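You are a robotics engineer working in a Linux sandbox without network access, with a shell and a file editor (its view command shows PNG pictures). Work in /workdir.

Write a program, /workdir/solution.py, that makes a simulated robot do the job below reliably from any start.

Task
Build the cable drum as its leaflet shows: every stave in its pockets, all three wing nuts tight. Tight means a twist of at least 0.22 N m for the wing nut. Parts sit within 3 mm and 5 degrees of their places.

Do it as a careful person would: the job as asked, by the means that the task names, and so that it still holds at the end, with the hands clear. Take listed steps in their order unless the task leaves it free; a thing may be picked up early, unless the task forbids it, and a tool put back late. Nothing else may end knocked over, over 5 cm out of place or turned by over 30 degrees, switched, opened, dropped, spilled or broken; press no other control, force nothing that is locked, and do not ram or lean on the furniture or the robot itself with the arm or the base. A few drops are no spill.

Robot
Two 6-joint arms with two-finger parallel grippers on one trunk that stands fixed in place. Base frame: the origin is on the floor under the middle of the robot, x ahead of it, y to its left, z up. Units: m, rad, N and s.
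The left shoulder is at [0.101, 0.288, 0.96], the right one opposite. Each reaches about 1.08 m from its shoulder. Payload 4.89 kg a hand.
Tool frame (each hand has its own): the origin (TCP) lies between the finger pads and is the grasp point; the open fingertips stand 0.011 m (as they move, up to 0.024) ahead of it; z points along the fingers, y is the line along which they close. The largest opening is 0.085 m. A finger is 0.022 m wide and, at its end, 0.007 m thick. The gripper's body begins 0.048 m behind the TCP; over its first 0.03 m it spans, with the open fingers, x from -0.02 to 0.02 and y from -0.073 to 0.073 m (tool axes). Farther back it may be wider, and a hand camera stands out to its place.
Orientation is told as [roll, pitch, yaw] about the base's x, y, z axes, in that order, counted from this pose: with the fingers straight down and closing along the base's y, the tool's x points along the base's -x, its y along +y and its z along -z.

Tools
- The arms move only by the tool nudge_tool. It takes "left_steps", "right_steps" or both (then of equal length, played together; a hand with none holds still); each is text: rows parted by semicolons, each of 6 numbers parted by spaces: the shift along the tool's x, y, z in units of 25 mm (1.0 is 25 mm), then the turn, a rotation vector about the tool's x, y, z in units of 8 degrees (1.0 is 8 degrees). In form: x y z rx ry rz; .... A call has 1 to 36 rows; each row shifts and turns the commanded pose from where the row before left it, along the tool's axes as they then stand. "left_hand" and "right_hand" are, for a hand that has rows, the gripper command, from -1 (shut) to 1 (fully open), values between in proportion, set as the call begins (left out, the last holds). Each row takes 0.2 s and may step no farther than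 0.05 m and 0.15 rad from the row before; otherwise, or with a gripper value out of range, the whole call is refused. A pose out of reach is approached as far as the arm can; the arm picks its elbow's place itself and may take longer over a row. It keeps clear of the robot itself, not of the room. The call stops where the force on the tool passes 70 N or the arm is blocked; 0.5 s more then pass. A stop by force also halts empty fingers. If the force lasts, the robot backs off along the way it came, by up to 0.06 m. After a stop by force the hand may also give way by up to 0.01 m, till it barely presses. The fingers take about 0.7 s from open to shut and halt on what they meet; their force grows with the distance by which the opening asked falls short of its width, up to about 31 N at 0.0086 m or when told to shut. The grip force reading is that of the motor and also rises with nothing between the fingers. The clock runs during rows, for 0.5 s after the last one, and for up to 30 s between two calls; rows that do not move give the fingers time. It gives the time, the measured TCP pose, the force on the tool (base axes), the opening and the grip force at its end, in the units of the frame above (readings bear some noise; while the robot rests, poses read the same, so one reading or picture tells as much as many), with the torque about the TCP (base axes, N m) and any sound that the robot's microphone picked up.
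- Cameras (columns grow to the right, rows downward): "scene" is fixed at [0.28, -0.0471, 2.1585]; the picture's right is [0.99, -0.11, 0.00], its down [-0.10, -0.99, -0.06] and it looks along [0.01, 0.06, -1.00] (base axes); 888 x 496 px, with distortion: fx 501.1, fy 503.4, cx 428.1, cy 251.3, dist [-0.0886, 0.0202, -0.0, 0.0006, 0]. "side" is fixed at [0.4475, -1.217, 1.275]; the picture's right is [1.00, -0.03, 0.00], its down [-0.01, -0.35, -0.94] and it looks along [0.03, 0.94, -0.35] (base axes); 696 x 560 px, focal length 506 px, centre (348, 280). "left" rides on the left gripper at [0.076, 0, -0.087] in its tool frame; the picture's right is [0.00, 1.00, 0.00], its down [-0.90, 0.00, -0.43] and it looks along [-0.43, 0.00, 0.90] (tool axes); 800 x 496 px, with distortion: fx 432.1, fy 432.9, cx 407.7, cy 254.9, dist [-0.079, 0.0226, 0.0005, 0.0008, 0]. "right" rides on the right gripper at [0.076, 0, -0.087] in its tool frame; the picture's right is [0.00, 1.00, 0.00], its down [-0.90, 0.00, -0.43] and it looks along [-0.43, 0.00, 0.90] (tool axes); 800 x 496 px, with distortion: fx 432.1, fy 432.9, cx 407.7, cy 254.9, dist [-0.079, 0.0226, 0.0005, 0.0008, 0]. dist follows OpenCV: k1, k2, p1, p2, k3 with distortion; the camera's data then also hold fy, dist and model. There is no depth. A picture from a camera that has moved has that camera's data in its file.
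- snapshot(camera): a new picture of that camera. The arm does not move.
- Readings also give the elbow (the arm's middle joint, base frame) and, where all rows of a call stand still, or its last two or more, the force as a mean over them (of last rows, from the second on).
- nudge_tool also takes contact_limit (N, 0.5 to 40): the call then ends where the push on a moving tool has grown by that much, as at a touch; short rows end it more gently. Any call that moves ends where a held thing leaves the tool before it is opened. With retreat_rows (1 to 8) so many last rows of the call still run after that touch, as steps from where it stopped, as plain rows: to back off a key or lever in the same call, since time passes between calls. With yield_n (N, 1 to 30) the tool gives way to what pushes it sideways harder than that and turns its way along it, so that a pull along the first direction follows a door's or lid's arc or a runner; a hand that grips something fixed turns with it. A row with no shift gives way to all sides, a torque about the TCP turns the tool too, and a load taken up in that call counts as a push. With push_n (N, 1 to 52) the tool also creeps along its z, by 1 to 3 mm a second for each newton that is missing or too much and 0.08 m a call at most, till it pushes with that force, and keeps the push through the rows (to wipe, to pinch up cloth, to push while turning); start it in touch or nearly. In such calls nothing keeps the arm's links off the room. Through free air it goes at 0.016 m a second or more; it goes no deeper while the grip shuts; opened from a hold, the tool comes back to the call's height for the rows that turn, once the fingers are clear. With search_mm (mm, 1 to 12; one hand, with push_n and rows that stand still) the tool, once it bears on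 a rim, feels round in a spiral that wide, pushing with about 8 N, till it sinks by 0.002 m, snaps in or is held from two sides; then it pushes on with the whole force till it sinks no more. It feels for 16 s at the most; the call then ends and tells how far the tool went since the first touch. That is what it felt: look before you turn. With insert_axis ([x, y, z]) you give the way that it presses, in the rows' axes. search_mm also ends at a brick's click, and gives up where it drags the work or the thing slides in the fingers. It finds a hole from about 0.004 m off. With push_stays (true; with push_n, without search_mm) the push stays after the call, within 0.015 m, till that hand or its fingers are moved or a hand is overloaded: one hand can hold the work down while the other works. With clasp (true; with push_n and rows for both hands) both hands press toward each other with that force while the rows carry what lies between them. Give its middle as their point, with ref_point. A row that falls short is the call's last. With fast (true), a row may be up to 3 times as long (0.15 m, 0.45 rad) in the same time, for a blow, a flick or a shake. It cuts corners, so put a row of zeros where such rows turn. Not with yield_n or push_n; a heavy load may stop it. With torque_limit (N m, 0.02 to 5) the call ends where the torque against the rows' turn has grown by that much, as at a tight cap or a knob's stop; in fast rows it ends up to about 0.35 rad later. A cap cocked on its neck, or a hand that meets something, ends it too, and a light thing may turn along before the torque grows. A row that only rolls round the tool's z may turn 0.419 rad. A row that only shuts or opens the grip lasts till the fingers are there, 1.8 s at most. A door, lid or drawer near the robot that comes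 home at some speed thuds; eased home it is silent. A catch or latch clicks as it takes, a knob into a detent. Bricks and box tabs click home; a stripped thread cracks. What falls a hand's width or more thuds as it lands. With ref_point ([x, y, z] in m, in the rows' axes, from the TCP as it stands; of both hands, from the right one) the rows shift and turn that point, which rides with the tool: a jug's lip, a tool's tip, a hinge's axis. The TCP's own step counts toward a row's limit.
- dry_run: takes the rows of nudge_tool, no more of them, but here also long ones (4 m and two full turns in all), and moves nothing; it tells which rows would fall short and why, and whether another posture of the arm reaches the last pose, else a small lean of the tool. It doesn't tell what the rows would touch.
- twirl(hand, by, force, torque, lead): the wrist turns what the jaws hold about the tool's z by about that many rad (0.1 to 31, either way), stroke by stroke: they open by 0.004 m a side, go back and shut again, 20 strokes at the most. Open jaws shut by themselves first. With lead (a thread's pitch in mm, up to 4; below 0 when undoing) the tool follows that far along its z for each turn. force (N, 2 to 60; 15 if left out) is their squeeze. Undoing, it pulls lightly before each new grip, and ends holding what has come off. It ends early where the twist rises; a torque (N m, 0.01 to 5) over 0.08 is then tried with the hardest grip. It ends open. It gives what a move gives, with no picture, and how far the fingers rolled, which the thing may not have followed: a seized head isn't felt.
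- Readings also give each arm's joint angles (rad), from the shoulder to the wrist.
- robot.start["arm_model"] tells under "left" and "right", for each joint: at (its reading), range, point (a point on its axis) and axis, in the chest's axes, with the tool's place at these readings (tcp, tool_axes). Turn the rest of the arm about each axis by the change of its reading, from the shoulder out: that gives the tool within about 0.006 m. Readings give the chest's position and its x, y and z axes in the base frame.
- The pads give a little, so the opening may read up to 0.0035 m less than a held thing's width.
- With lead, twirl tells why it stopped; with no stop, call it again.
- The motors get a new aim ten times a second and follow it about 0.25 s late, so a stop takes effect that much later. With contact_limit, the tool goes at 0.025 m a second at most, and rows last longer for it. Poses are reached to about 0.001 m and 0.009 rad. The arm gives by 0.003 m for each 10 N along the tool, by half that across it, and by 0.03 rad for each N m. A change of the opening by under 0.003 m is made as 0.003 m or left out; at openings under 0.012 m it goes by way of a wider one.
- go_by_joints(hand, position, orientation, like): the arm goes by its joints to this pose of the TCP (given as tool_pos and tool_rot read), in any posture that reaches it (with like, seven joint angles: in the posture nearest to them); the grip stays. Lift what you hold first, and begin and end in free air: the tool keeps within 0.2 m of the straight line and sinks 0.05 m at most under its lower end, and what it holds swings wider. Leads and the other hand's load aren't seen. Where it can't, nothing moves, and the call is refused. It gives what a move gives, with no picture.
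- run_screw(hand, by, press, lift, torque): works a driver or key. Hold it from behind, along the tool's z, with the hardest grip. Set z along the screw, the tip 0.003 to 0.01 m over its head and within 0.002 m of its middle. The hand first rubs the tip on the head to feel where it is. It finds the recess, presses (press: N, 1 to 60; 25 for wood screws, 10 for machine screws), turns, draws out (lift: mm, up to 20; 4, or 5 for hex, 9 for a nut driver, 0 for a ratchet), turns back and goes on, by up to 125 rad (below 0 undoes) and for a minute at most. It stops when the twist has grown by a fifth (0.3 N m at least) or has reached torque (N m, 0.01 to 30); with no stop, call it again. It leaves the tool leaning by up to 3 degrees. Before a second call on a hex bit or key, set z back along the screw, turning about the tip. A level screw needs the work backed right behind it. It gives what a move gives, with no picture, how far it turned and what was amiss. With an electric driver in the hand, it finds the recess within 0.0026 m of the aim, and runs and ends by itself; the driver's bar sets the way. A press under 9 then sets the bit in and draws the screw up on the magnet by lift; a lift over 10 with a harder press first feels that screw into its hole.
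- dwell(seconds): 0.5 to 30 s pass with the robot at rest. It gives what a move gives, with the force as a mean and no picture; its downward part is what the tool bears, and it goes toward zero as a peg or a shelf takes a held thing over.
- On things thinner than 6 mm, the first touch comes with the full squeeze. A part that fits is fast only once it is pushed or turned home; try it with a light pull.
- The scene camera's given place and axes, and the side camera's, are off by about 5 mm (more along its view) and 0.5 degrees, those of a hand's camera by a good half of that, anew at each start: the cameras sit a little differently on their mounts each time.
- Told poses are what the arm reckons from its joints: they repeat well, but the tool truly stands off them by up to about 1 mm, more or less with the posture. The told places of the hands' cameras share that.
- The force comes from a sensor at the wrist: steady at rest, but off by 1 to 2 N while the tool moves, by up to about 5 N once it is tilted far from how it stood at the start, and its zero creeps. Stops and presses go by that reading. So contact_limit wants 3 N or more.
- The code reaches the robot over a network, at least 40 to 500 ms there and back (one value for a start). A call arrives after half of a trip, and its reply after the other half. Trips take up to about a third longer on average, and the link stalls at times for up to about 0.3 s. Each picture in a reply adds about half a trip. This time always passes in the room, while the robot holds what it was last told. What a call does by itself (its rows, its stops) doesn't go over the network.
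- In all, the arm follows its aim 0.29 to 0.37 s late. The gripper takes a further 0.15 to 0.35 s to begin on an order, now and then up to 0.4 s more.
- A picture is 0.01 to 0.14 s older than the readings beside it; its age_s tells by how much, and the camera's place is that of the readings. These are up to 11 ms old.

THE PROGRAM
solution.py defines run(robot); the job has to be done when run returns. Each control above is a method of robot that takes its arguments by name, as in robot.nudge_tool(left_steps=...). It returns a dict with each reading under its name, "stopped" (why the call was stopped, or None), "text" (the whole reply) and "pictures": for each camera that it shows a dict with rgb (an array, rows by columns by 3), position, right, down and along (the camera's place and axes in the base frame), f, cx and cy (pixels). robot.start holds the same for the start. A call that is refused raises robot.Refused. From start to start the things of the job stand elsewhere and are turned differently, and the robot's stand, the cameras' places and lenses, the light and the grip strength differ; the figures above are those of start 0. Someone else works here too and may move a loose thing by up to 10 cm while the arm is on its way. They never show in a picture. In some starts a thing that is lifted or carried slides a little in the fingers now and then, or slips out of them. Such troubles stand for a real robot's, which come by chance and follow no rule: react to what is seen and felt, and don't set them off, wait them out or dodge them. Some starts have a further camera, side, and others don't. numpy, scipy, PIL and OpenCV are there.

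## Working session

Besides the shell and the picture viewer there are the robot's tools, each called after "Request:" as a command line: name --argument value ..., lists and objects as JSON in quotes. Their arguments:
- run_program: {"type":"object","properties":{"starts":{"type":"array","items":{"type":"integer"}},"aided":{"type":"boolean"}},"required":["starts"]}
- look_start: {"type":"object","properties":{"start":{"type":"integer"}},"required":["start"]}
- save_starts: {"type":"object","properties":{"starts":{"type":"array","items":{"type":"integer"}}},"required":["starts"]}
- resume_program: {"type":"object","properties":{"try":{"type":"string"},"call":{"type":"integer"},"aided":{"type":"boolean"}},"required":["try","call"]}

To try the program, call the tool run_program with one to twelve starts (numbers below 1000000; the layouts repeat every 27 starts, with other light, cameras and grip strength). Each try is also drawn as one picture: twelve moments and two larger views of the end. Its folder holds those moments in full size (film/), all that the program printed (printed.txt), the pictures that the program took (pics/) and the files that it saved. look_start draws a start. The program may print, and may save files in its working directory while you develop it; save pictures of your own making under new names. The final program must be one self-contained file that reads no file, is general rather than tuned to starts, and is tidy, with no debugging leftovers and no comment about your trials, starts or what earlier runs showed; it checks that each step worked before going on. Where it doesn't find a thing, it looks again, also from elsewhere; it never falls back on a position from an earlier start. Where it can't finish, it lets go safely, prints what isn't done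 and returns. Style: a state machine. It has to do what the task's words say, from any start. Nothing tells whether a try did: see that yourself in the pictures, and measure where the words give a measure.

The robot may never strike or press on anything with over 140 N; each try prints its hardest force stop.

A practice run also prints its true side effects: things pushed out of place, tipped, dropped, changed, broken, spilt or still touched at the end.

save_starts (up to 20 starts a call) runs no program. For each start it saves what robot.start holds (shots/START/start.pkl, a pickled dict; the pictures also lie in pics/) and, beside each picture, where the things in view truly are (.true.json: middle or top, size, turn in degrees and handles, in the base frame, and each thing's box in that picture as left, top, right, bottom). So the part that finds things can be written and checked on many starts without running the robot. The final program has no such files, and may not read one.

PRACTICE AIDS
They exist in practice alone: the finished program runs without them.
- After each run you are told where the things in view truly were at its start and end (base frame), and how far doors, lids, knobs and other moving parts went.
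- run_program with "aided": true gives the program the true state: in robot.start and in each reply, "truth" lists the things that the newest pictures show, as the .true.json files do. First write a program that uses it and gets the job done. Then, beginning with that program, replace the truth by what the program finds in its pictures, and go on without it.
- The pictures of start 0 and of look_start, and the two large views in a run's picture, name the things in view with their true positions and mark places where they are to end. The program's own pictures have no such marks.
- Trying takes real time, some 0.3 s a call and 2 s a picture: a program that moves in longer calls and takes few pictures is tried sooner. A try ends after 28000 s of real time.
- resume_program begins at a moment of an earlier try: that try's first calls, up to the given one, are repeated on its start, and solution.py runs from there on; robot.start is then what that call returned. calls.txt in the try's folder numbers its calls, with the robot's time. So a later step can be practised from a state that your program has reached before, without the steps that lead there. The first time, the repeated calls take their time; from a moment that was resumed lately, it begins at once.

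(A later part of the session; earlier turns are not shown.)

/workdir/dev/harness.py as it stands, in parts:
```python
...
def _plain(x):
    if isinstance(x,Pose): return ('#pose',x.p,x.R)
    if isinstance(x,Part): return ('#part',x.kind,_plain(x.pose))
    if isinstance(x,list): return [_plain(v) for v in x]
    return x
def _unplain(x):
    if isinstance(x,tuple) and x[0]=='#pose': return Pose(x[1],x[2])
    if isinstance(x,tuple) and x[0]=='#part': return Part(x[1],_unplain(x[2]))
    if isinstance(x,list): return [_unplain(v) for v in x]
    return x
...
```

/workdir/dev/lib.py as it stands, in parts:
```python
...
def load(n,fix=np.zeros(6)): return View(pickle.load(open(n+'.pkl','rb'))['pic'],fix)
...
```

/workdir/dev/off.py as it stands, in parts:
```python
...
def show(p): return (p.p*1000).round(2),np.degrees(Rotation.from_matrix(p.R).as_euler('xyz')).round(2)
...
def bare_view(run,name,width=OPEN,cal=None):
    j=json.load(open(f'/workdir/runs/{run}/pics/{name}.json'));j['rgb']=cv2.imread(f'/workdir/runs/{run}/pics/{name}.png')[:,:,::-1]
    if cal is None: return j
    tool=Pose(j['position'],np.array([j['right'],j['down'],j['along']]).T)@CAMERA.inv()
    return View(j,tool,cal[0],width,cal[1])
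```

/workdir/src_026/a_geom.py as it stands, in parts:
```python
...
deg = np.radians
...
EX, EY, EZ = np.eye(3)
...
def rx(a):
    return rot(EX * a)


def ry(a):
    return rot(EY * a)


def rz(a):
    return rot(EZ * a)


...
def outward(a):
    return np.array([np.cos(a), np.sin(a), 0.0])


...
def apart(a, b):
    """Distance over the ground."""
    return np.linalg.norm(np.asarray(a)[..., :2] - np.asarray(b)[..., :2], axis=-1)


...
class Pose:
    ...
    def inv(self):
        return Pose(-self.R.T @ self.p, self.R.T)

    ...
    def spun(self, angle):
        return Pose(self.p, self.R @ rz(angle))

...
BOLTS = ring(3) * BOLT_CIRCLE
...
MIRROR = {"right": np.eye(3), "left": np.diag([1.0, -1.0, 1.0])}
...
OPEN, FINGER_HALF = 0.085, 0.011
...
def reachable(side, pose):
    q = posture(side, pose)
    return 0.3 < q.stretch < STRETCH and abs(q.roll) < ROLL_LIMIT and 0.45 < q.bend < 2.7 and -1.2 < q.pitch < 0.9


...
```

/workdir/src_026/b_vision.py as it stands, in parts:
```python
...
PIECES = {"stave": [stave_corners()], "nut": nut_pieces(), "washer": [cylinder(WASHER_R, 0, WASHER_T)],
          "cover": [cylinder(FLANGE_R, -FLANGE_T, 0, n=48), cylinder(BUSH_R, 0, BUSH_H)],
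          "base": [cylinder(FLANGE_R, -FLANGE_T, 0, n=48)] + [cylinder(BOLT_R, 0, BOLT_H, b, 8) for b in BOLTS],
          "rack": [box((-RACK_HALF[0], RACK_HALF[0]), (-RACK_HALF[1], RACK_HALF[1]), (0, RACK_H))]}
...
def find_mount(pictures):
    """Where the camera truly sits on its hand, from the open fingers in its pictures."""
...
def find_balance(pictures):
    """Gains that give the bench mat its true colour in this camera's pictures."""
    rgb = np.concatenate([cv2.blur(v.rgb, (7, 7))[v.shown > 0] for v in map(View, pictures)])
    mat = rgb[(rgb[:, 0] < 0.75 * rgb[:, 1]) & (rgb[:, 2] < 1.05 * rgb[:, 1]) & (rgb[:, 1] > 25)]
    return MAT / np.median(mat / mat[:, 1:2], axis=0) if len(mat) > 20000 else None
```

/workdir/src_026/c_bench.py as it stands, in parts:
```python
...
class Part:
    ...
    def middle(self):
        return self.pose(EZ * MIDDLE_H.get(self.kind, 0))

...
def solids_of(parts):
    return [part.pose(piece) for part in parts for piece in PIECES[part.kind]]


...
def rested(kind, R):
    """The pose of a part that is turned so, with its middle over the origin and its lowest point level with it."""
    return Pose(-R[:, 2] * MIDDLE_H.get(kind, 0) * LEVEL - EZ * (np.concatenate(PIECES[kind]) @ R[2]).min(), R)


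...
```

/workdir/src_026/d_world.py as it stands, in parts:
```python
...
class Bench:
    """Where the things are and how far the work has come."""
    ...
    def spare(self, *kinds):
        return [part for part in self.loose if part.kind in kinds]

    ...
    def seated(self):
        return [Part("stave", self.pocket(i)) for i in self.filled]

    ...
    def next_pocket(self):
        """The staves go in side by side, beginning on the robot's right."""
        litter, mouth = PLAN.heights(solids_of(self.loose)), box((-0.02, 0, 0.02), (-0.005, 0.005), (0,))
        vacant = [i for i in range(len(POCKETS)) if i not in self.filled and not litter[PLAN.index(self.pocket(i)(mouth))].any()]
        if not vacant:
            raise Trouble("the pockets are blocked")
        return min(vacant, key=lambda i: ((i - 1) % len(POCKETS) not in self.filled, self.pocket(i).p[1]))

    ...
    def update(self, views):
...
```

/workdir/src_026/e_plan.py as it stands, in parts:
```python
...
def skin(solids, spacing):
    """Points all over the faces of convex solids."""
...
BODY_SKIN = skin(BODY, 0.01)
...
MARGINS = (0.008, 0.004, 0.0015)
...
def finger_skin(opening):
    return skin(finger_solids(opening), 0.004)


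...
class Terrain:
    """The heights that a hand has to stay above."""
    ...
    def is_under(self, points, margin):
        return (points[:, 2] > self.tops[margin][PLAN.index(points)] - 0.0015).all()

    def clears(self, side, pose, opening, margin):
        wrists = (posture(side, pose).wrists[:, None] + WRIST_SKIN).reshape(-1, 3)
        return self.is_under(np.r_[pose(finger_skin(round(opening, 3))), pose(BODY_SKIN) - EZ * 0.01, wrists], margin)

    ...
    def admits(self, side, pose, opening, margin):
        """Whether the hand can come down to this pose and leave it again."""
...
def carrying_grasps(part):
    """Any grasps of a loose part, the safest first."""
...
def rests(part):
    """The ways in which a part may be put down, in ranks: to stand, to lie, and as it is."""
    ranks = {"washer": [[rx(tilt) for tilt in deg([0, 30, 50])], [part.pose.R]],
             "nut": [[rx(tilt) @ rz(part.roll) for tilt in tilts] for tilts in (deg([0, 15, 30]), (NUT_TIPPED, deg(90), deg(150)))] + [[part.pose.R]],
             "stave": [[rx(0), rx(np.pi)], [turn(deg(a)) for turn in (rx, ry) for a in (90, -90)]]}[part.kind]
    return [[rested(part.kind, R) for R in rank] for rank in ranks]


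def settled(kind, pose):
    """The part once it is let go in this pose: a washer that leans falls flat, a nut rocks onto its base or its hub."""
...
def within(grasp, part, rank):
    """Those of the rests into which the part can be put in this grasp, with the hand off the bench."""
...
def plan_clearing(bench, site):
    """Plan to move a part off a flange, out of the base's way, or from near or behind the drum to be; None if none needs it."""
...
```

View /workdir/v/a.png

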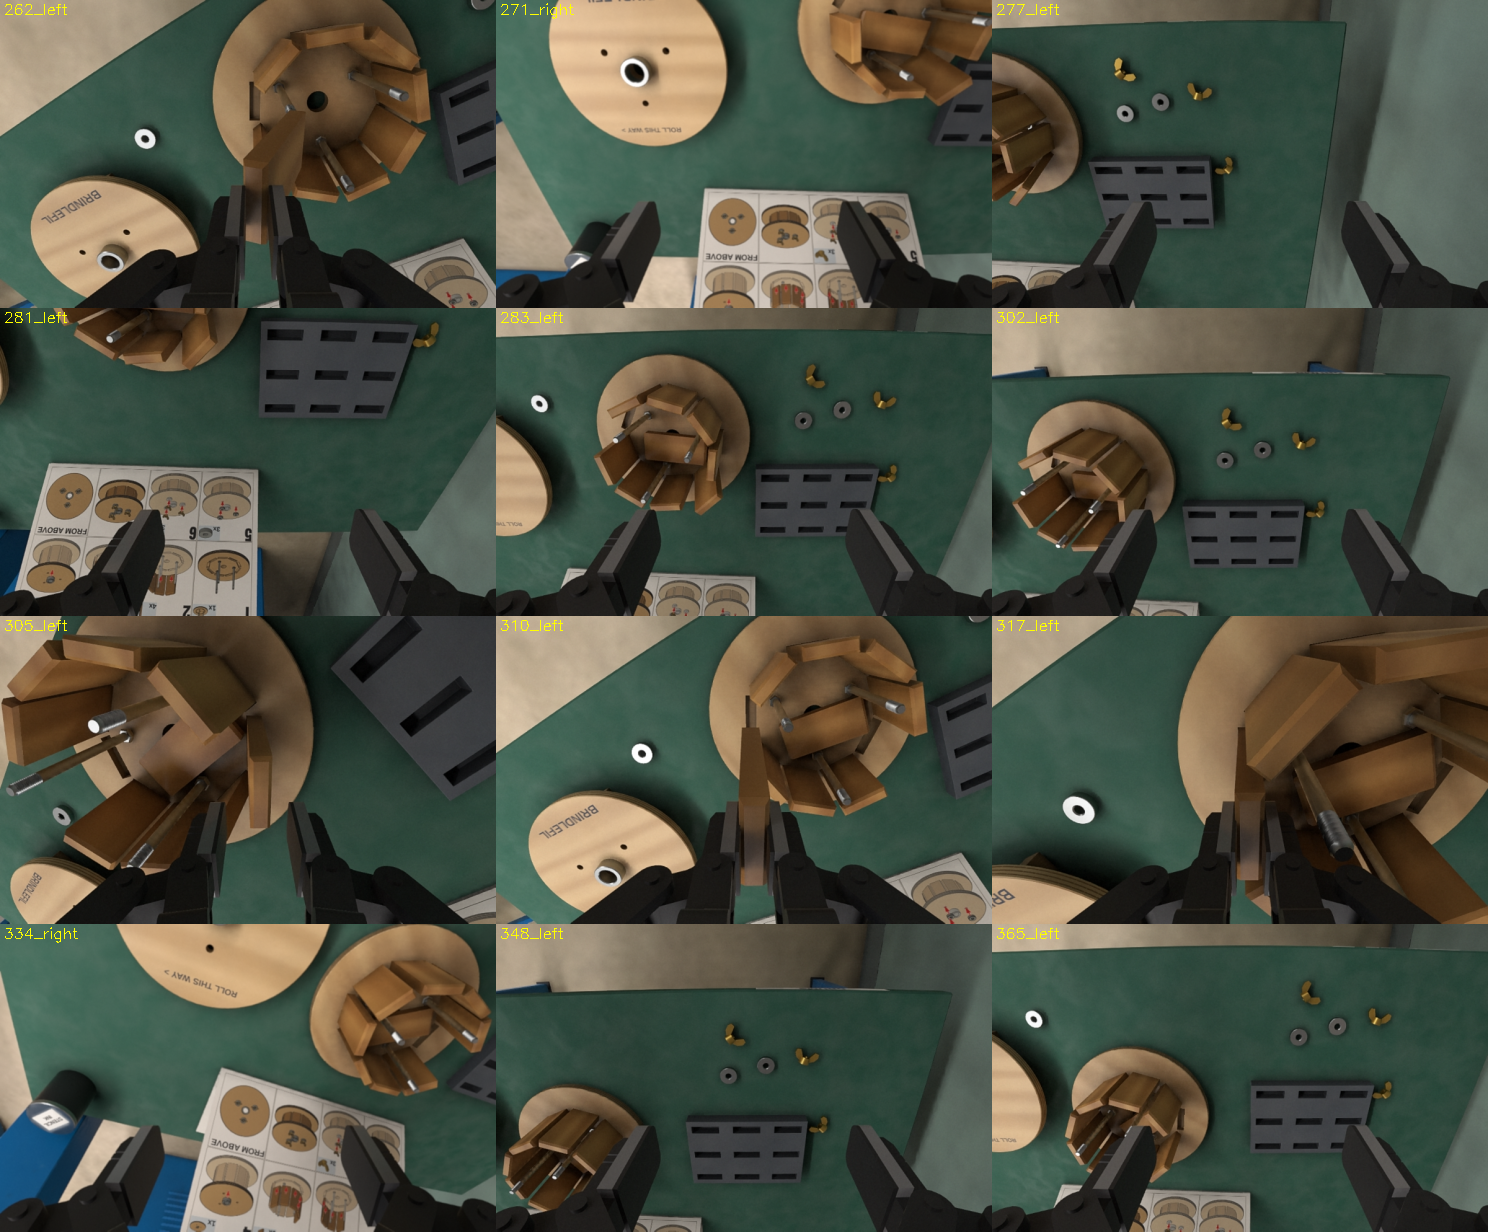

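```bash
cd /workdir; export OMP_NUM_THREADS=1; cat > /tmp/s131.py <<'E'
exec(open('/workdir/dev/off.py').read())
R='026_start131'
def names(a,b): return [os.path.basename(f)[:-4] for f in sorted(glob.glob(f'/workdir/runs/{R}/pics/*.png')) if a<=int(os.path.basename(f)[:3])<=b]
f='/tmp/cal131.pkl'
if not os.path.exists(f):
    cal={}
    for h in ('left','right'):
        ps=[bare_view(R,n) for n in names(3,19) if h in n];m=find_mount(ps);cal[h]=((m.p,m.R),find_balance(ps))
    pickle.dump(cal,open(f,'wb'))
cal={h:(Pose(*m),b) for h,(m,b) in pickle.load(open(f,'rb')).items()}
def V(a,b): return [bare_view(R,n,OPEN,cal[n.split('_')[1]]) for n in names(a,b)]
def tell(b): print(show(b.base.pose),b.filled,[(p.kind,*show(p.pose)) for p in b.spare('stave')],flush=True)
if __name__=='__main__':
    b=Bench();b.update(V(3,19));b.z=0.7395;b.z_felt=True;b.update(V(3,19))
    for a,c in ((269,283),(269,302),(332,348),(332,365),(332,378)):
        t0=time.time();b.update(V(a,c));print(a,c,'%.0f'%(time.time()-t0));tell(b)
        pickle.dump({k:_plain(v) for k,v in b.__dict__.items()},gzip.open(f'/tmp/b131_{c}.gz','wb',1))
E
timeout 560 python3 /tmp/s131.py
```

```text
269 283 15
(array([747.82,  -5.65, 754.5 ]), array([  0.  ,   0.  , -17.96])) {0, 2, 3, 4, 5, 7, 8} [('stave', array([810.5 ,  50.86, 795.5 ]), array([ 12.5 ,   0.  , 132.04]))]
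269 302 19
(array([747.82,  -5.73, 754.5 ]), array([  0.  ,   0.  , -17.54])) {0, 2, 3, 4, 5, 7, 8} [('stave', array([810.08,  51.24, 795.5 ]), array([ 12.5 ,   0.  , 132.46])), ('stave', array([764.86,  -1.1 , 759.99]), array([89.74, -0.4 , -6.76]))]
332 348 17
(array([864.76, -72.64, 754.5 ]), array([ 0.  ,  0.  , 22.23])) {0, 2, 3, 4, 5, 6, 7, 8} []
332 365 20
(array([864.94, -72.66, 754.5 ]), array([ 0.  ,  0.  , 22.71])) {0, 2, 3, 4, 5, 6, 7, 8} []
332 378 24
(array([865.19, -72.83, 754.5 ]), array([ 0.  ,  0.  , 22.45])) {0, 2, 3, 4, 5, 6, 7, 8} [('stave', array([875.34, -57.84, 759.69]), array([89.9 , -0.81, 33.78]))]
```

```bash
cd /workdir; export OMP_NUM_THREADS=1; cat > /tmp/p131.py <<'E'
exec(open('/workdir/dev/off.py').read())
def load(f):
    b=Bench();b.__dict__.update({k:_unplain(v) for k,v in pickle.load(gzip.open(f,'rb')).items()});return b
b=load('/tmp/b131_302.gz');part=b.spare('stave')[1]
print(b.base.pose.inv()(part.corners).round(3)[:8], BOLTS)
bare=copy.copy(b);bare.filled=set();bare.loose=[p for p in b.loose if p.kind!='stave' or p is part]
T=Terrain(bare,part);gs=carrying_grasps(part);print(len(gs))
for g in gs[:len(gs)//2]:
    out=[]
    for side in MIRROR:
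        pose=g.tool;m=MARGINS[2]
        out.append((int(reachable(side,pose)),int(T.is_under(pose(finger_skin(round(g.opening,3))),m)),int(T.is_under(pose(BODY_SKIN)-EZ*0.01,m)),int(T.clears(side,pose,g.opening,m)),int(T.admits(side,pose,g.opening,m))))
    print(g.width,show(g.tool),out,[bool(within(g,part,r)) for r in rests(part)])
E
timeout 560 python3 /tmp/p131.py | sed 's/array//g' | cut -c1-170
```

```text
[[-0.016  0.051 -0.001]
 [ 0.001 -0.041 -0.   ]
 [-0.017  0.051  0.011]
 [ 0.001 -0.041  0.012]
 [ 0.029  0.06  -0.001]
 [ 0.046 -0.032 -0.   ]
 [ 0.029  0.06   0.011]
 [ 0.046 -0.032  0.012]] [[ 0.0503  0.      0.    ]
 [-0.0251  0.0436  0.    ]
 [-0.0252 -0.0436  0.    ]]
144
0.046 (([764.76,  -1.09, 776.86]), ([179.6 ,   0.  ,  83.24])) [(1, 0, 0, 0, 0), (1, 0, 0, 0, 0)] [False, True]
0.046 (([764.76,  -1.09, 776.86]), ([-179.6 ,    0.  ,  -96.76])) [(1, 0, 0, 0, 0), (1, 0, 0, 0, 0)] [False, True]
0.046 (([763.75,  -9.54, 778.12]), ([179.43, -45.  ,  83.64])) [(1, 0, 0, 0, 0), (1, 0, 0, 0, 0)] [True, True]
0.046 (([765.75,   7.36, 778.12]), ([-179.43,  -45.  ,  -97.16])) [(0, 0, 0, 0, 0), (1, 0, 0, 0, 0)] [True, True]
0.046 (([763.61, -10.76, 776.38]), ([179.3 , -55.  ,  83.81])) [(1, 0, 0, 0, 0), (0, 0, 0, 0, 0)] [True, True]
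0.046 (([765.91,   8.58, 776.38]), ([-179.3 ,  -55.  ,  -97.33])) [(0, 0, 0, 0, 0), (1, 0, 0, 0, 0)] [True, True]
0.046 (([765.53,   5.58, 779.14]), ([179.51,  35.  ,  82.96])) [(0, 0, 0, 0, 0), (1, 0, 0, 0, 0)] [True, True]
0.046 (([763.95,  -7.76, 779.14]), ([-179.51,   35.  ,  -96.48])) [(1, 0, 0, 0, 0), (1, 0, 0, 0, 0)] [True, True]
0.046 (([764.32,  -4.65, 779.28]), ([179.57, -20.  ,  83.39])) [(1, 0, 0, 0, 0), (1, 0, 0, 0, 0)] [False, True]
0.046 (([765.16,   2.48, 779.28]), ([-179.57,  -20.  ,  -96.9 ])) [(1, 0, 0, 0, 0), (1, 0, 0, 0, 0)] [False, True]
0.046 (([765.16,   2.48, 779.28]), ([179.57,  20.  ,  83.1 ])) [(1, 0, 0, 0, 0), (1, 0, 0, 0, 0)] [False, True]
0.046 (([764.32,  -4.65, 779.28]), ([-179.57,   20.  ,  -96.61])) [(1, 0, 0, 0, 0), (1, 0, 0, 0, 0)] [False, True]
0.046 (([763.95,  -7.76, 779.14]), ([179.51, -35.  ,  83.52])) [(1, 0, 0, 0, 0), (1, 0, 0, 0, 0)] [True, True]
0.046 (([765.53,   5.58, 779.14]), ([-179.51,  -35.  ,  -97.04])) [(0, 0, 0, 0, 0), (1, 0, 0, 0, 0)] [True, True]
0.046 (([765.75,   7.36, 778.12]), ([179.43,  45.  ,  82.84])) [(0, 0, 0, 0, 0), (1, 0, 0, 0, 0)] [True, False]
0.046 (([763.75,  -9.54, 778.12]), ([-179.43,   45.  ,  -96.36])) [(1, 0, 0, 0, 0), (1, 0, 0, 0, 0)] [True, False]
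0.046 (([762.4 , -20.95, 776.86]), ([179.6 ,   0.  ,  83.24])) [(1, 0, 0, 0, 0), (1, 0, 0, 0, 0)] [False, True]
0.046 (([762.4 , -20.95, 776.86]), ([-179.6 ,    0.  ,  -96.76])) [(1, 0, 0, 0, 0), (1, 0, 0, 0, 0)] [False, True]
0.046 (([761.39, -29.4 , 778.12]), ([179.43, -45.  ,  83.64])) [(1, 0, 1, 0, 0), (0, 0, 1, 0, 0)] [True, True]
0.046 (([763.39, -12.5 , 778.12]), ([-179.43,  -45.  ,  -97.16])) [(0, 0, 0, 0, 0), (1, 0, 0, 0, 0)] [True, True]
0.046 (([761.26, -30.62, 776.38]), ([179.3 , -55.  ,  83.81])) [(1, 0, 1, 0, 0), (0, 0, 1, 0, 0)] [True, True]
0.046 (([763.18, -14.28, 779.14]), ([179.51,  35.  ,  82.96])) [(1, 0, 0, 0, 0), (1, 0, 0, 0, 0)] [True, True]
0.046 (([761.6 , -27.62, 779.14]), ([-179.51,   35.  ,  -96.48])) [(1, 0, 0, 0, 0), (1, 0, 0, 0, 0)] [True, True]
0.046 (([761.96, -24.51, 779.28]), ([179.57, -20.  ,  83.39])) [(1, 0, 0, 0, 0), (1, 0, 0, 0, 0)] [False, True]
0.046 (([762.81, -17.38, 779.28]), ([-179.57,  -20.  ,  -96.9 ])) [(1, 0, 0, 0, 0), (1, 0, 0, 0, 0)] [False, True]
0.046 (([762.81, -17.38, 779.28]), ([179.57,  20.  ,  83.1 ])) [(1, 0, 0, 0, 0), (1, 0, 0, 0, 0)] [False, True]
0.046 (([761.96, -24.51, 779.28]), ([-179.57,   20.  ,  -96.61])) [(1, 0, 0, 0, 0), (1, 0, 0, 0, 0)] [False, True]
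0.046 (([761.6 , -27.62, 779.14]), ([179.51, -35.  ,  83.52])) [(1, 0, 0, 0, 0), (1, 0, 0, 0, 0)] [True, True]
0.046 (([763.18, -14.28, 779.14]), ([-179.51,  -35.  ,  -97.04])) [(1, 0, 0, 0, 0), (1, 0, 0, 0, 0)] [False, True]
0.046 (([763.39, -12.5 , 778.12]), ([179.43,  45.  ,  82.84])) [(0, 0, 0, 0, 0), (1, 0, 0, 0, 0)] [True, False]
0.046 (([761.39, -29.4 , 778.12]), ([-179.43,   45.  ,  -96.36])) [(1, 0, 0, 0, 0), (0, 0, 0, 0, 0)] [True, False]
0.046 (([767.11,  18.77, 776.86]), ([179.6 ,   0.  ,  83.24])) [(1, 0, 0, 0, 0), (1, 0, 0, 0, 0)] [False, True]
0.046 (([767.11,  18.77, 776.86]), ([-179.6 ,    0.  ,  -96.76])) [(1, 0, 0, 0, 0), (1, 0, 0, 0, 0)] [False, True]
0.046 (([766.1 ,  10.32, 778.12]), ([179.43, -45.  ,  83.64])) [(1, 0, 0, 0, 0), (1, 0, 0, 0, 0)] [True, True]
0.046 (([768.1 ,  27.22, 778.12]), ([-179.43,  -45.  ,  -97.16])) [(0, 0, 1, 0, 0), (1, 0, 1, 0, 0)] [True, True]
0.046 (([768.26,  28.44, 776.38]), ([-179.3 ,  -55.  ,  -97.33])) [(0, 0, 1, 0, 0), (1, 0, 1, 0, 0)] [True, True]
0.046 (([767.88,  25.44, 779.14]), ([179.51,  35.  ,  82.96])) [(0, 0, 0, 0, 0), (1, 0, 0, 0, 0)] [True, True]
0.046 (([766.3 ,  12.1 , 779.14]), ([-179.51,   35.  ,  -96.48])) [(1, 0, 0, 0, 0), (1, 0, 0, 0, 0)] [True, True]
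0.046 (([766.67,  15.21, 779.28]), ([179.57, -20.  ,  83.39])) [(1, 0, 0, 0, 0), (1, 0, 0, 0, 0)] [False, True]
0.046 (([767.52,  22.34, 779.28]), ([-179.57,  -20.  ,  -96.9 ])) [(1, 0, 0, 0, 0), (1, 0, 0, 0, 0)] [False, True]
0.046 (([767.52,  22.34, 779.28]), ([179.57,  20.  ,  83.1 ])) [(1, 0, 1, 0, 0), (1, 0, 1, 0, 0)] [False, True]
0.046 (([766.67,  15.21, 779.28]), ([-179.57,   20.  ,  -96.61])) [(1, 0, 0, 0, 0), (1, 0, 0, 0, 0)] [False, True]
0.046 (([766.3 ,  12.1 , 779.14]), ([179.51, -35.  ,  83.52])) [(1, 0, 0, 0, 0), (1, 0, 0, 0, 0)] [False, True]
0.046 (([767.88,  25.44, 779.14]), ([-179.51,  -35.  ,  -97.04])) [(0, 0, 0, 0, 0), (1, 0, 0, 0, 0)] [True, True]
0.046 (([768.1 ,  27.22, 778.12]), ([179.43,  45.  ,  82.84])) [(0, 0, 0, 0, 0), (1, 0, 0, 0, 0)] [True, False]
0.046 (([766.1 ,  10.32, 778.12]), ([-179.43,   45.  ,  -96.36])) [(1, 0, 0, 0, 0), (1, 0, 0, 0, 0)] [True, False]
0.046 (([760.64, -35.85, 776.86]), ([179.6 ,   0.  ,  83.24])) [(1, 0, 0, 0, 0), (1, 0, 0, 0, 0)] [False, True]
0.046 (([760.64, -35.85, 776.86]), ([-179.6 ,    0.  ,  -96.76])) [(1, 0, 0, 0, 0), (1, 0, 0, 0, 0)] [False, True]
0.046 (([759.63, -44.3 , 778.12]), ([179.43, -45.  ,  83.64])) [(1, 0, 1, 0, 0), (0, 0, 1, 0, 0)] [True, True]
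0.046 (([759.49, -45.52, 776.38]), ([179.3 , -55.  ,  83.81])) [(1, 0, 1, 0, 0), (0, 0, 1, 0, 0)] [True, True]
0.046 (([761.41, -29.17, 779.14]), ([179.51,  35.  ,  82.96])) [(1, 0, 0, 0, 0), (1, 0, 0, 0, 0)] [True, True]
0.046 (([759.83, -42.51, 779.14]), ([-179.51,   35.  ,  -96.48])) [(1, 0, 0, 0, 0), (1, 0, 0, 0, 0)] [True, True]
0.046 (([760.2 , -39.41, 779.28]), ([179.57, -20.  ,  83.39])) [(1, 0, 0, 0, 0), (1, 0, 0, 0, 0)] [False, True]
0.046 (([761.04, -32.28, 779.28]), ([-179.57,  -20.  ,  -96.9 ])) [(1, 0, 0, 0, 0), (1, 0, 0, 0, 0)] [False, True]
0.046 (([761.04, -32.28, 779.28]), ([179.57,  20.  ,  83.1 ])) [(1, 0, 0, 0, 0), (1, 0, 0, 0, 0)] [False, True]
0.046 (([760.2 , -39.41, 779.28]), ([-179.57,   20.  ,  -96.61])) [(1, 0, 0, 0, 0), (1, 0, 0, 0, 0)] [False, True]
0.046 (([759.83, -42.51, 779.14]), ([179.51, -35.  ,  83.52])) [(1, 0, 1, 0, 0), (1, 0, 1, 0, 0)] [True, True]
0.046 (([761.41, -29.17, 779.14]), ([-179.51,  -35.  ,  -97.04])) [(1, 0, 0, 0, 0), (1, 0, 0, 0, 0)] [False, True]
0.046 (([759.63, -44.3 , 778.12]), ([-179.43,   45.  ,  -96.36])) [(1, 0, 1, 0, 0), (0, 0, 1, 0, 0)] [True, False]
0.046 (([768.88,  33.67, 776.86]), ([179.6 ,   0.  ,  83.24])) [(1, 0, 0, 0, 0), (1, 0, 0, 0, 0)] [False, True]
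0.046 (([768.88,  33.67, 776.86]), ([-179.6 ,    0.  ,  -96.76])) [(1, 0, 0, 0, 0), (1, 0, 0, 0, 0)] [False, True]
0.046 (([769.87,  42.12, 778.12]), ([-179.43,  -45.  ,  -97.16])) [(0, 0, 1, 0, 0), (1, 0, 1, 0, 0)] [True, True]
0.046 (([770.02,  43.34, 776.38]), ([-179.3 ,  -55.  ,  -97.33])) [(0, 0, 1, 0, 0), (1, 0, 1, 0, 0)] [True, True]
0.046 (([769.65,  40.34, 779.14]), ([179.51,  35.  ,  82.96])) [(0, 0, 0, 0, 0), (1, 0, 0, 0, 0)] [True, True]
0.046 (([768.07,  27.  , 779.14]), ([-179.51,   35.  ,  -96.48])) [(1, 0, 0, 0, 0), (1, 0, 0, 0, 0)] [True, True]
0.046 (([768.44,  30.1 , 779.28]), ([179.57, -20.  ,  83.39])) [(1, 0, 0, 0, 0), (1, 0, 0, 0, 0)] [False, True]
0.046 (([769.28,  37.23, 779.28]), ([-179.57,  -20.  ,  -96.9 ])) [(1, 0, 0, 0, 0), (1, 0, 0, 0, 0)] [False, True]
0.046 (([769.28,  37.23, 779.28]), ([179.57,  20.  ,  83.1 ])) [(1, 0, 0, 0, 0), (1, 0, 0, 0, 0)] [False, True]
0.046 (([768.44,  30.1 , 779.28]), ([-179.57,   20.  ,  -96.61])) [(1, 0, 0, 0, 0), (1, 0, 0, 0, 0)] [False, True]
0.046 (([768.07,  27.  , 779.14]), ([179.51, -35.  ,  83.52])) [(1, 0, 0, 0, 0), (1, 0, 0, 0, 0)] [False, True]
0.046 (([769.65,  40.34, 779.14]), ([-179.51,  -35.  ,  -97.04])) [(0, 0, 1, 0, 0), (1, 0, 1, 0, 0)] [True, True]
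0.046 (([769.87,  42.12, 778.12]), ([179.43,  45.  ,  82.84])) [(0, 0, 0, 0, 0), (1, 0, 0, 0, 0)] [True, False]
```

```bash
cd /workdir; export OMP_NUM_THREADS=1; cp /tmp/b131_302.gz runs/026_start131/b302.gz; cat > dev/mc4.py <<'E'
exec(open('/workdir/dev/off.py').read())
def load(f):
    b=Bench();b.__dict__.update({k:_unplain(v) for k,v in pickle.load(gzip.open(f,'rb')).items()});return b
SK=skin(PIECES['stave'],0.004)
def inside(points,solid,m=0.0): return ((np.c_[points,np.ones(len(points))]@ConvexHull(solid).equations.T).max(1)<m).any()
def case(seed):
    b=load('/workdir/runs/026_start131/b302.gz')
    if seed==0: return b,b.spare('stave')[1],'real'
    rng=np.random.default_rng(seed);b.loose=b.spare('nut','washer');b.base.pose=b.base.pose.spun(rng.uniform(0,2.1));b.filled=set()
    b.clutter=b.clutter*b.fixtures
    for _ in range(rng.integers(3,9)): b.filled.add(b.next_pocket())
    kind=rng.choice(['flat','edge','lean'],p=[.5,.15,.35]);obst=solids_of([b.base])[1:]+solids_of(b.seated())
    while True:
        R={'flat':rx(deg(90)),'edge':ry(deg(90)),'lean':rx(deg(rng.uniform(20,70)))@rz(rng.normal(0,0.25))}[kind]
        part=Part('stave',Pose(b.base.middle+outward(rng.uniform(0,6.3))*0.07*rng.random()**.5,rz(rng.uniform(0,6.3)))@rested('stave',R))
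        pts=part.pose(SK)
        if any(inside(pts,s,0.0003) for s in obst): continue
        top=pts[pts[:,2]>part.middle[2]]
        if kind!='lean' or any(inside(top-part.pose.R[:,1]*np.sign(part.pose.R[2,1])*0.003,s) for s in obst): break
    b.loose.append(part);return b,part,kind
if __name__=='__main__':
  for seed in range(int(sys.argv[1]),int(sys.argv[2])):
    b,part,kind=case(seed);t0=time.time();n=len(b.filled);out=[];r=apart(part.middle,b.base.middle)
    for step in range(12):
        plan=plan_clearing(b,b.base.middle)
        if not plan: out.append('BAD' if not part.upright else 'upright');break
        if isinstance(plan,Push): out.append('PUSH');break
        if plan.part is part: out.append('ok t%.0f w%.0f o%.0f'%(np.degrees(np.arcsin(-plan.grasp.tool.R[2,0])),plan.grasp.width*1000,plan.grasp.opening*1000));break
        out.append(plan.part.kind[0]);b.loose=[p for p in b.loose if p is not plan.part]+[settled(plan.part.kind,plan.goal)]
    print(seed,kind,n,'r %.0f'%(r*1000),' '.join(out),'%.0fs'%(time.time()-t0),flush=True)
E
(timeout 500 python3 dev/mc4.py 0 30 > /tmp/m0.txt 2>&1 &); timeout 500 python3 dev/mc4.py 30 60 > /tmp/m1.txt 2>&1; sleep 10; cat /tmp/m0.txt /tmp/m1.txt
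```

```text
0 real 7 r 18 BAD 1s
1 flat 7 r 69 ok t-45 w46 o58 0s
2 lean 3 r 34 BAD 2s
3 lean 4 r 55 s ok t-18 w12 o24 2s
4 lean 8 r 5 s s ok t-29 w12 o24 4s
5 edge 3 r 36 ok t-45 w12 o24 0s
6 flat 6 r 57 ok t-45 w46 o58 0s
7 lean 7 r 52 BAD 1s
8 flat 4 r 18 BAD 1s
9 edge 8 r 18 BAD 1s
10 lean 4 r 43 BAD 2s
11 edge 7 r 19 s s BAD 4s
12 flat 8 r 20 s s s ok t-45 w46 o58 4s
13 lean 7 r 11 s ok t24 w12 o24 2s
14 lean 6 r 40 ok t-0 w46 o58 0s
15 flat 7 r 52 ok t-45 w46 o58 0s
16 flat 7 r 63 ok t35 w46 o58 0s
17 edge 3 r 46 BAD 1s
18 flat 4 r 68 ok t-45 w46 o58 0s
19 flat 5 r 18 BAD 1s
20 flat 4 r 33 ok t35 w46 o58 0s
21 lean 5 r 28 s ok t-0 w12 o24 2s
22 flat 6 r 21 BAD 1s
23 flat 5 r 51 ok t35 w46 o58 0s
24 edge 7 r 65 ok t-45 w12 o24 0s
25 flat 8 r 13 BAD 1s
26 flat 6 r 56 ok t-45 w46 o58 0s
27 flat 4 r 61 ok t-45 w46 o58 0s
28 lean 4 r 6 s ok t-0 w46 o58 1s
29 edge 6 r 24 ok t45 w12 o24 0s
30 flat 7 r 40 ok t45 w46 o58 1s
31 lean 5 r 37 BAD 1s
32 flat 8 r 10 BAD 1s
33 lean 5 r 28 ok t-20 w46 o58 1s
34 flat 3 r 51 ok t-45 w46 o58 0s
35 lean 7 r 39 BAD 2s
36 lean 5 r 40 BAD 2s
37 flat 6 r 14 s s s ok t-55 w46 o58 4s
38 lean 4 r 23 ok t-44 w46 o58 0s
39 flat 4 r 59 ok t-55 w46 o58 0s
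40 lean 3 r 22 s ok t-20 w46 o58 1s
41 flat 7 r 19 s s ok t-45 w46 o58 3s
42 lean 6 r 27 ok t-0 w46 o58 1s
43 flat 5 r 21 s ok t-20 w46 o58 1s
44 flat 7 r 16 s ok t-55 w46 o58 1s
45 lean 7 r 21 s BAD 3s
46 flat 4 r 68 ok t35 w46 o58 0s
47 flat 6 r 39 ok t-45 w46 o58 0s
48 edge 5 r 20 ok t-55 w12 o24 0s
49 flat 8 r 12 BAD 1s
50 edge 7 r 18 BAD 1s
51 flat 8 r 14 BAD 1s
52 edge 4 r 65 ok t-45 w12 o24 0s
53 flat 7 r 17 s ok t-55 w46 o58 2s
54 flat 4 r 57 ok t-45 w46 o58 0s
55 flat 7 r 15 s s ok t-55 w46 o58 2s
56 lean 5 r 58 ok t-0 w46 o58 0s
57 lean 7 r 14 ok t-0 w46 o58 0s
58 flat 6 r 68 ok t-45 w46 o58 0s
59 flat 7 r 59 ok t-45 w46 o58 0s
```

```bash
cd /workdir && md5sum solution.py && wc -l src/*.py && diff -r src src_026 && echo same && cat dev/mc4.py
```

```text
b223e33770ff458944ea481b485fd809  solution.py
   225 src/a_geom.py
   348 src/b_vision.py
   332 src/c_bench.py
   235 src/d_world.py
   372 src/e_plan.py
   184 src/f_arm.py
   480 src/g_job.py
  2176 total
same
exec(open('/workdir/dev/off.py').read())
def load(f):
    b=Bench();b.__dict__.update({k:_unplain(v) for k,v in pickle.load(gzip.open(f,'rb')).items()});return b
SK=skin(PIECES['stave'],0.004)
def inside(points,solid,m=0.0): return ((np.c_[points,np.ones(len(points))]@ConvexHull(solid).equations.T).max(1)<m).any()
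def case(seed):
    b=load('/workdir/runs/026_start131/b302.gz')
    if seed==0: return b,b.spare('stave')[1],'real'
    rng=np.random.default_rng(seed);b.loose=b.spare('nut','washer');b.base.pose=b.base.pose.spun(rng.uniform(0,2.1));b.filled=set()
    b.clutter=b.clutter*b.fixtures
    for _ in range(rng.integers(3,9)): b.filled.add(b.next_pocket())
    kind=rng.choice(['flat','edge','lean'],p=[.5,.15,.35]);obst=solids_of([b.base])[1:]+solids_of(b.seated())
    while True:
        R={'flat':rx(deg(90)),'edge':ry(deg(90)),'lean':rx(deg(rng.uniform(20,70)))@rz(rng.normal(0,0.25))}[kind]
        part=Part('stave',Pose(b.base.middle+outward(rng.uniform(0,6.3))*0.07*rng.random()**.5,rz(rng.uniform(0,6.3)))@rested('stave',R))
        pts=part.pose(SK)
        if any(inside(pts,s,0.0003) for s in obst): continue
        top=pts[pts[:,2]>part.middle[2]]
        if kind!='lean' or any(inside(top-part.pose.R[:,1]*np.sign(part.pose.R[2,1])*0.003,s) for s in obst): break
    b.loose.append(part);return b,part,kind
if __name__=='__main__':
  for seed in range(int(sys.argv[1]),int(sys.argv[2])):
    b,part,kind=case(seed);t0=time.time();n=len(b.filled);out=[];r=apart(part.middle,b.base.middle)
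    for step in range(12):
        plan=plan_clearing(b,b.base.middle)
        if not plan: out.append('BAD' if not part.upright else 'upright');break
        if isinstance(plan,Push): out.append('PUSH');break
        if plan.part is part: out.append('ok t%.0f w%.0f o%.0f'%(np.degrees(np.arcsin(-plan.grasp.tool.R[2,0])),plan.grasp.width*1000,plan.grasp.opening*1000));break
        out.append(plan.part.kind[0]);b.loose=[p for p in b.loose if p is not plan.part]+[settled(plan.part.kind,plan.goal)]
    print(seed,kind,n,'r %.0f'%(r*1000),' '.join(out),'%.0fs'%(time.time()-t0),flush=True)
```

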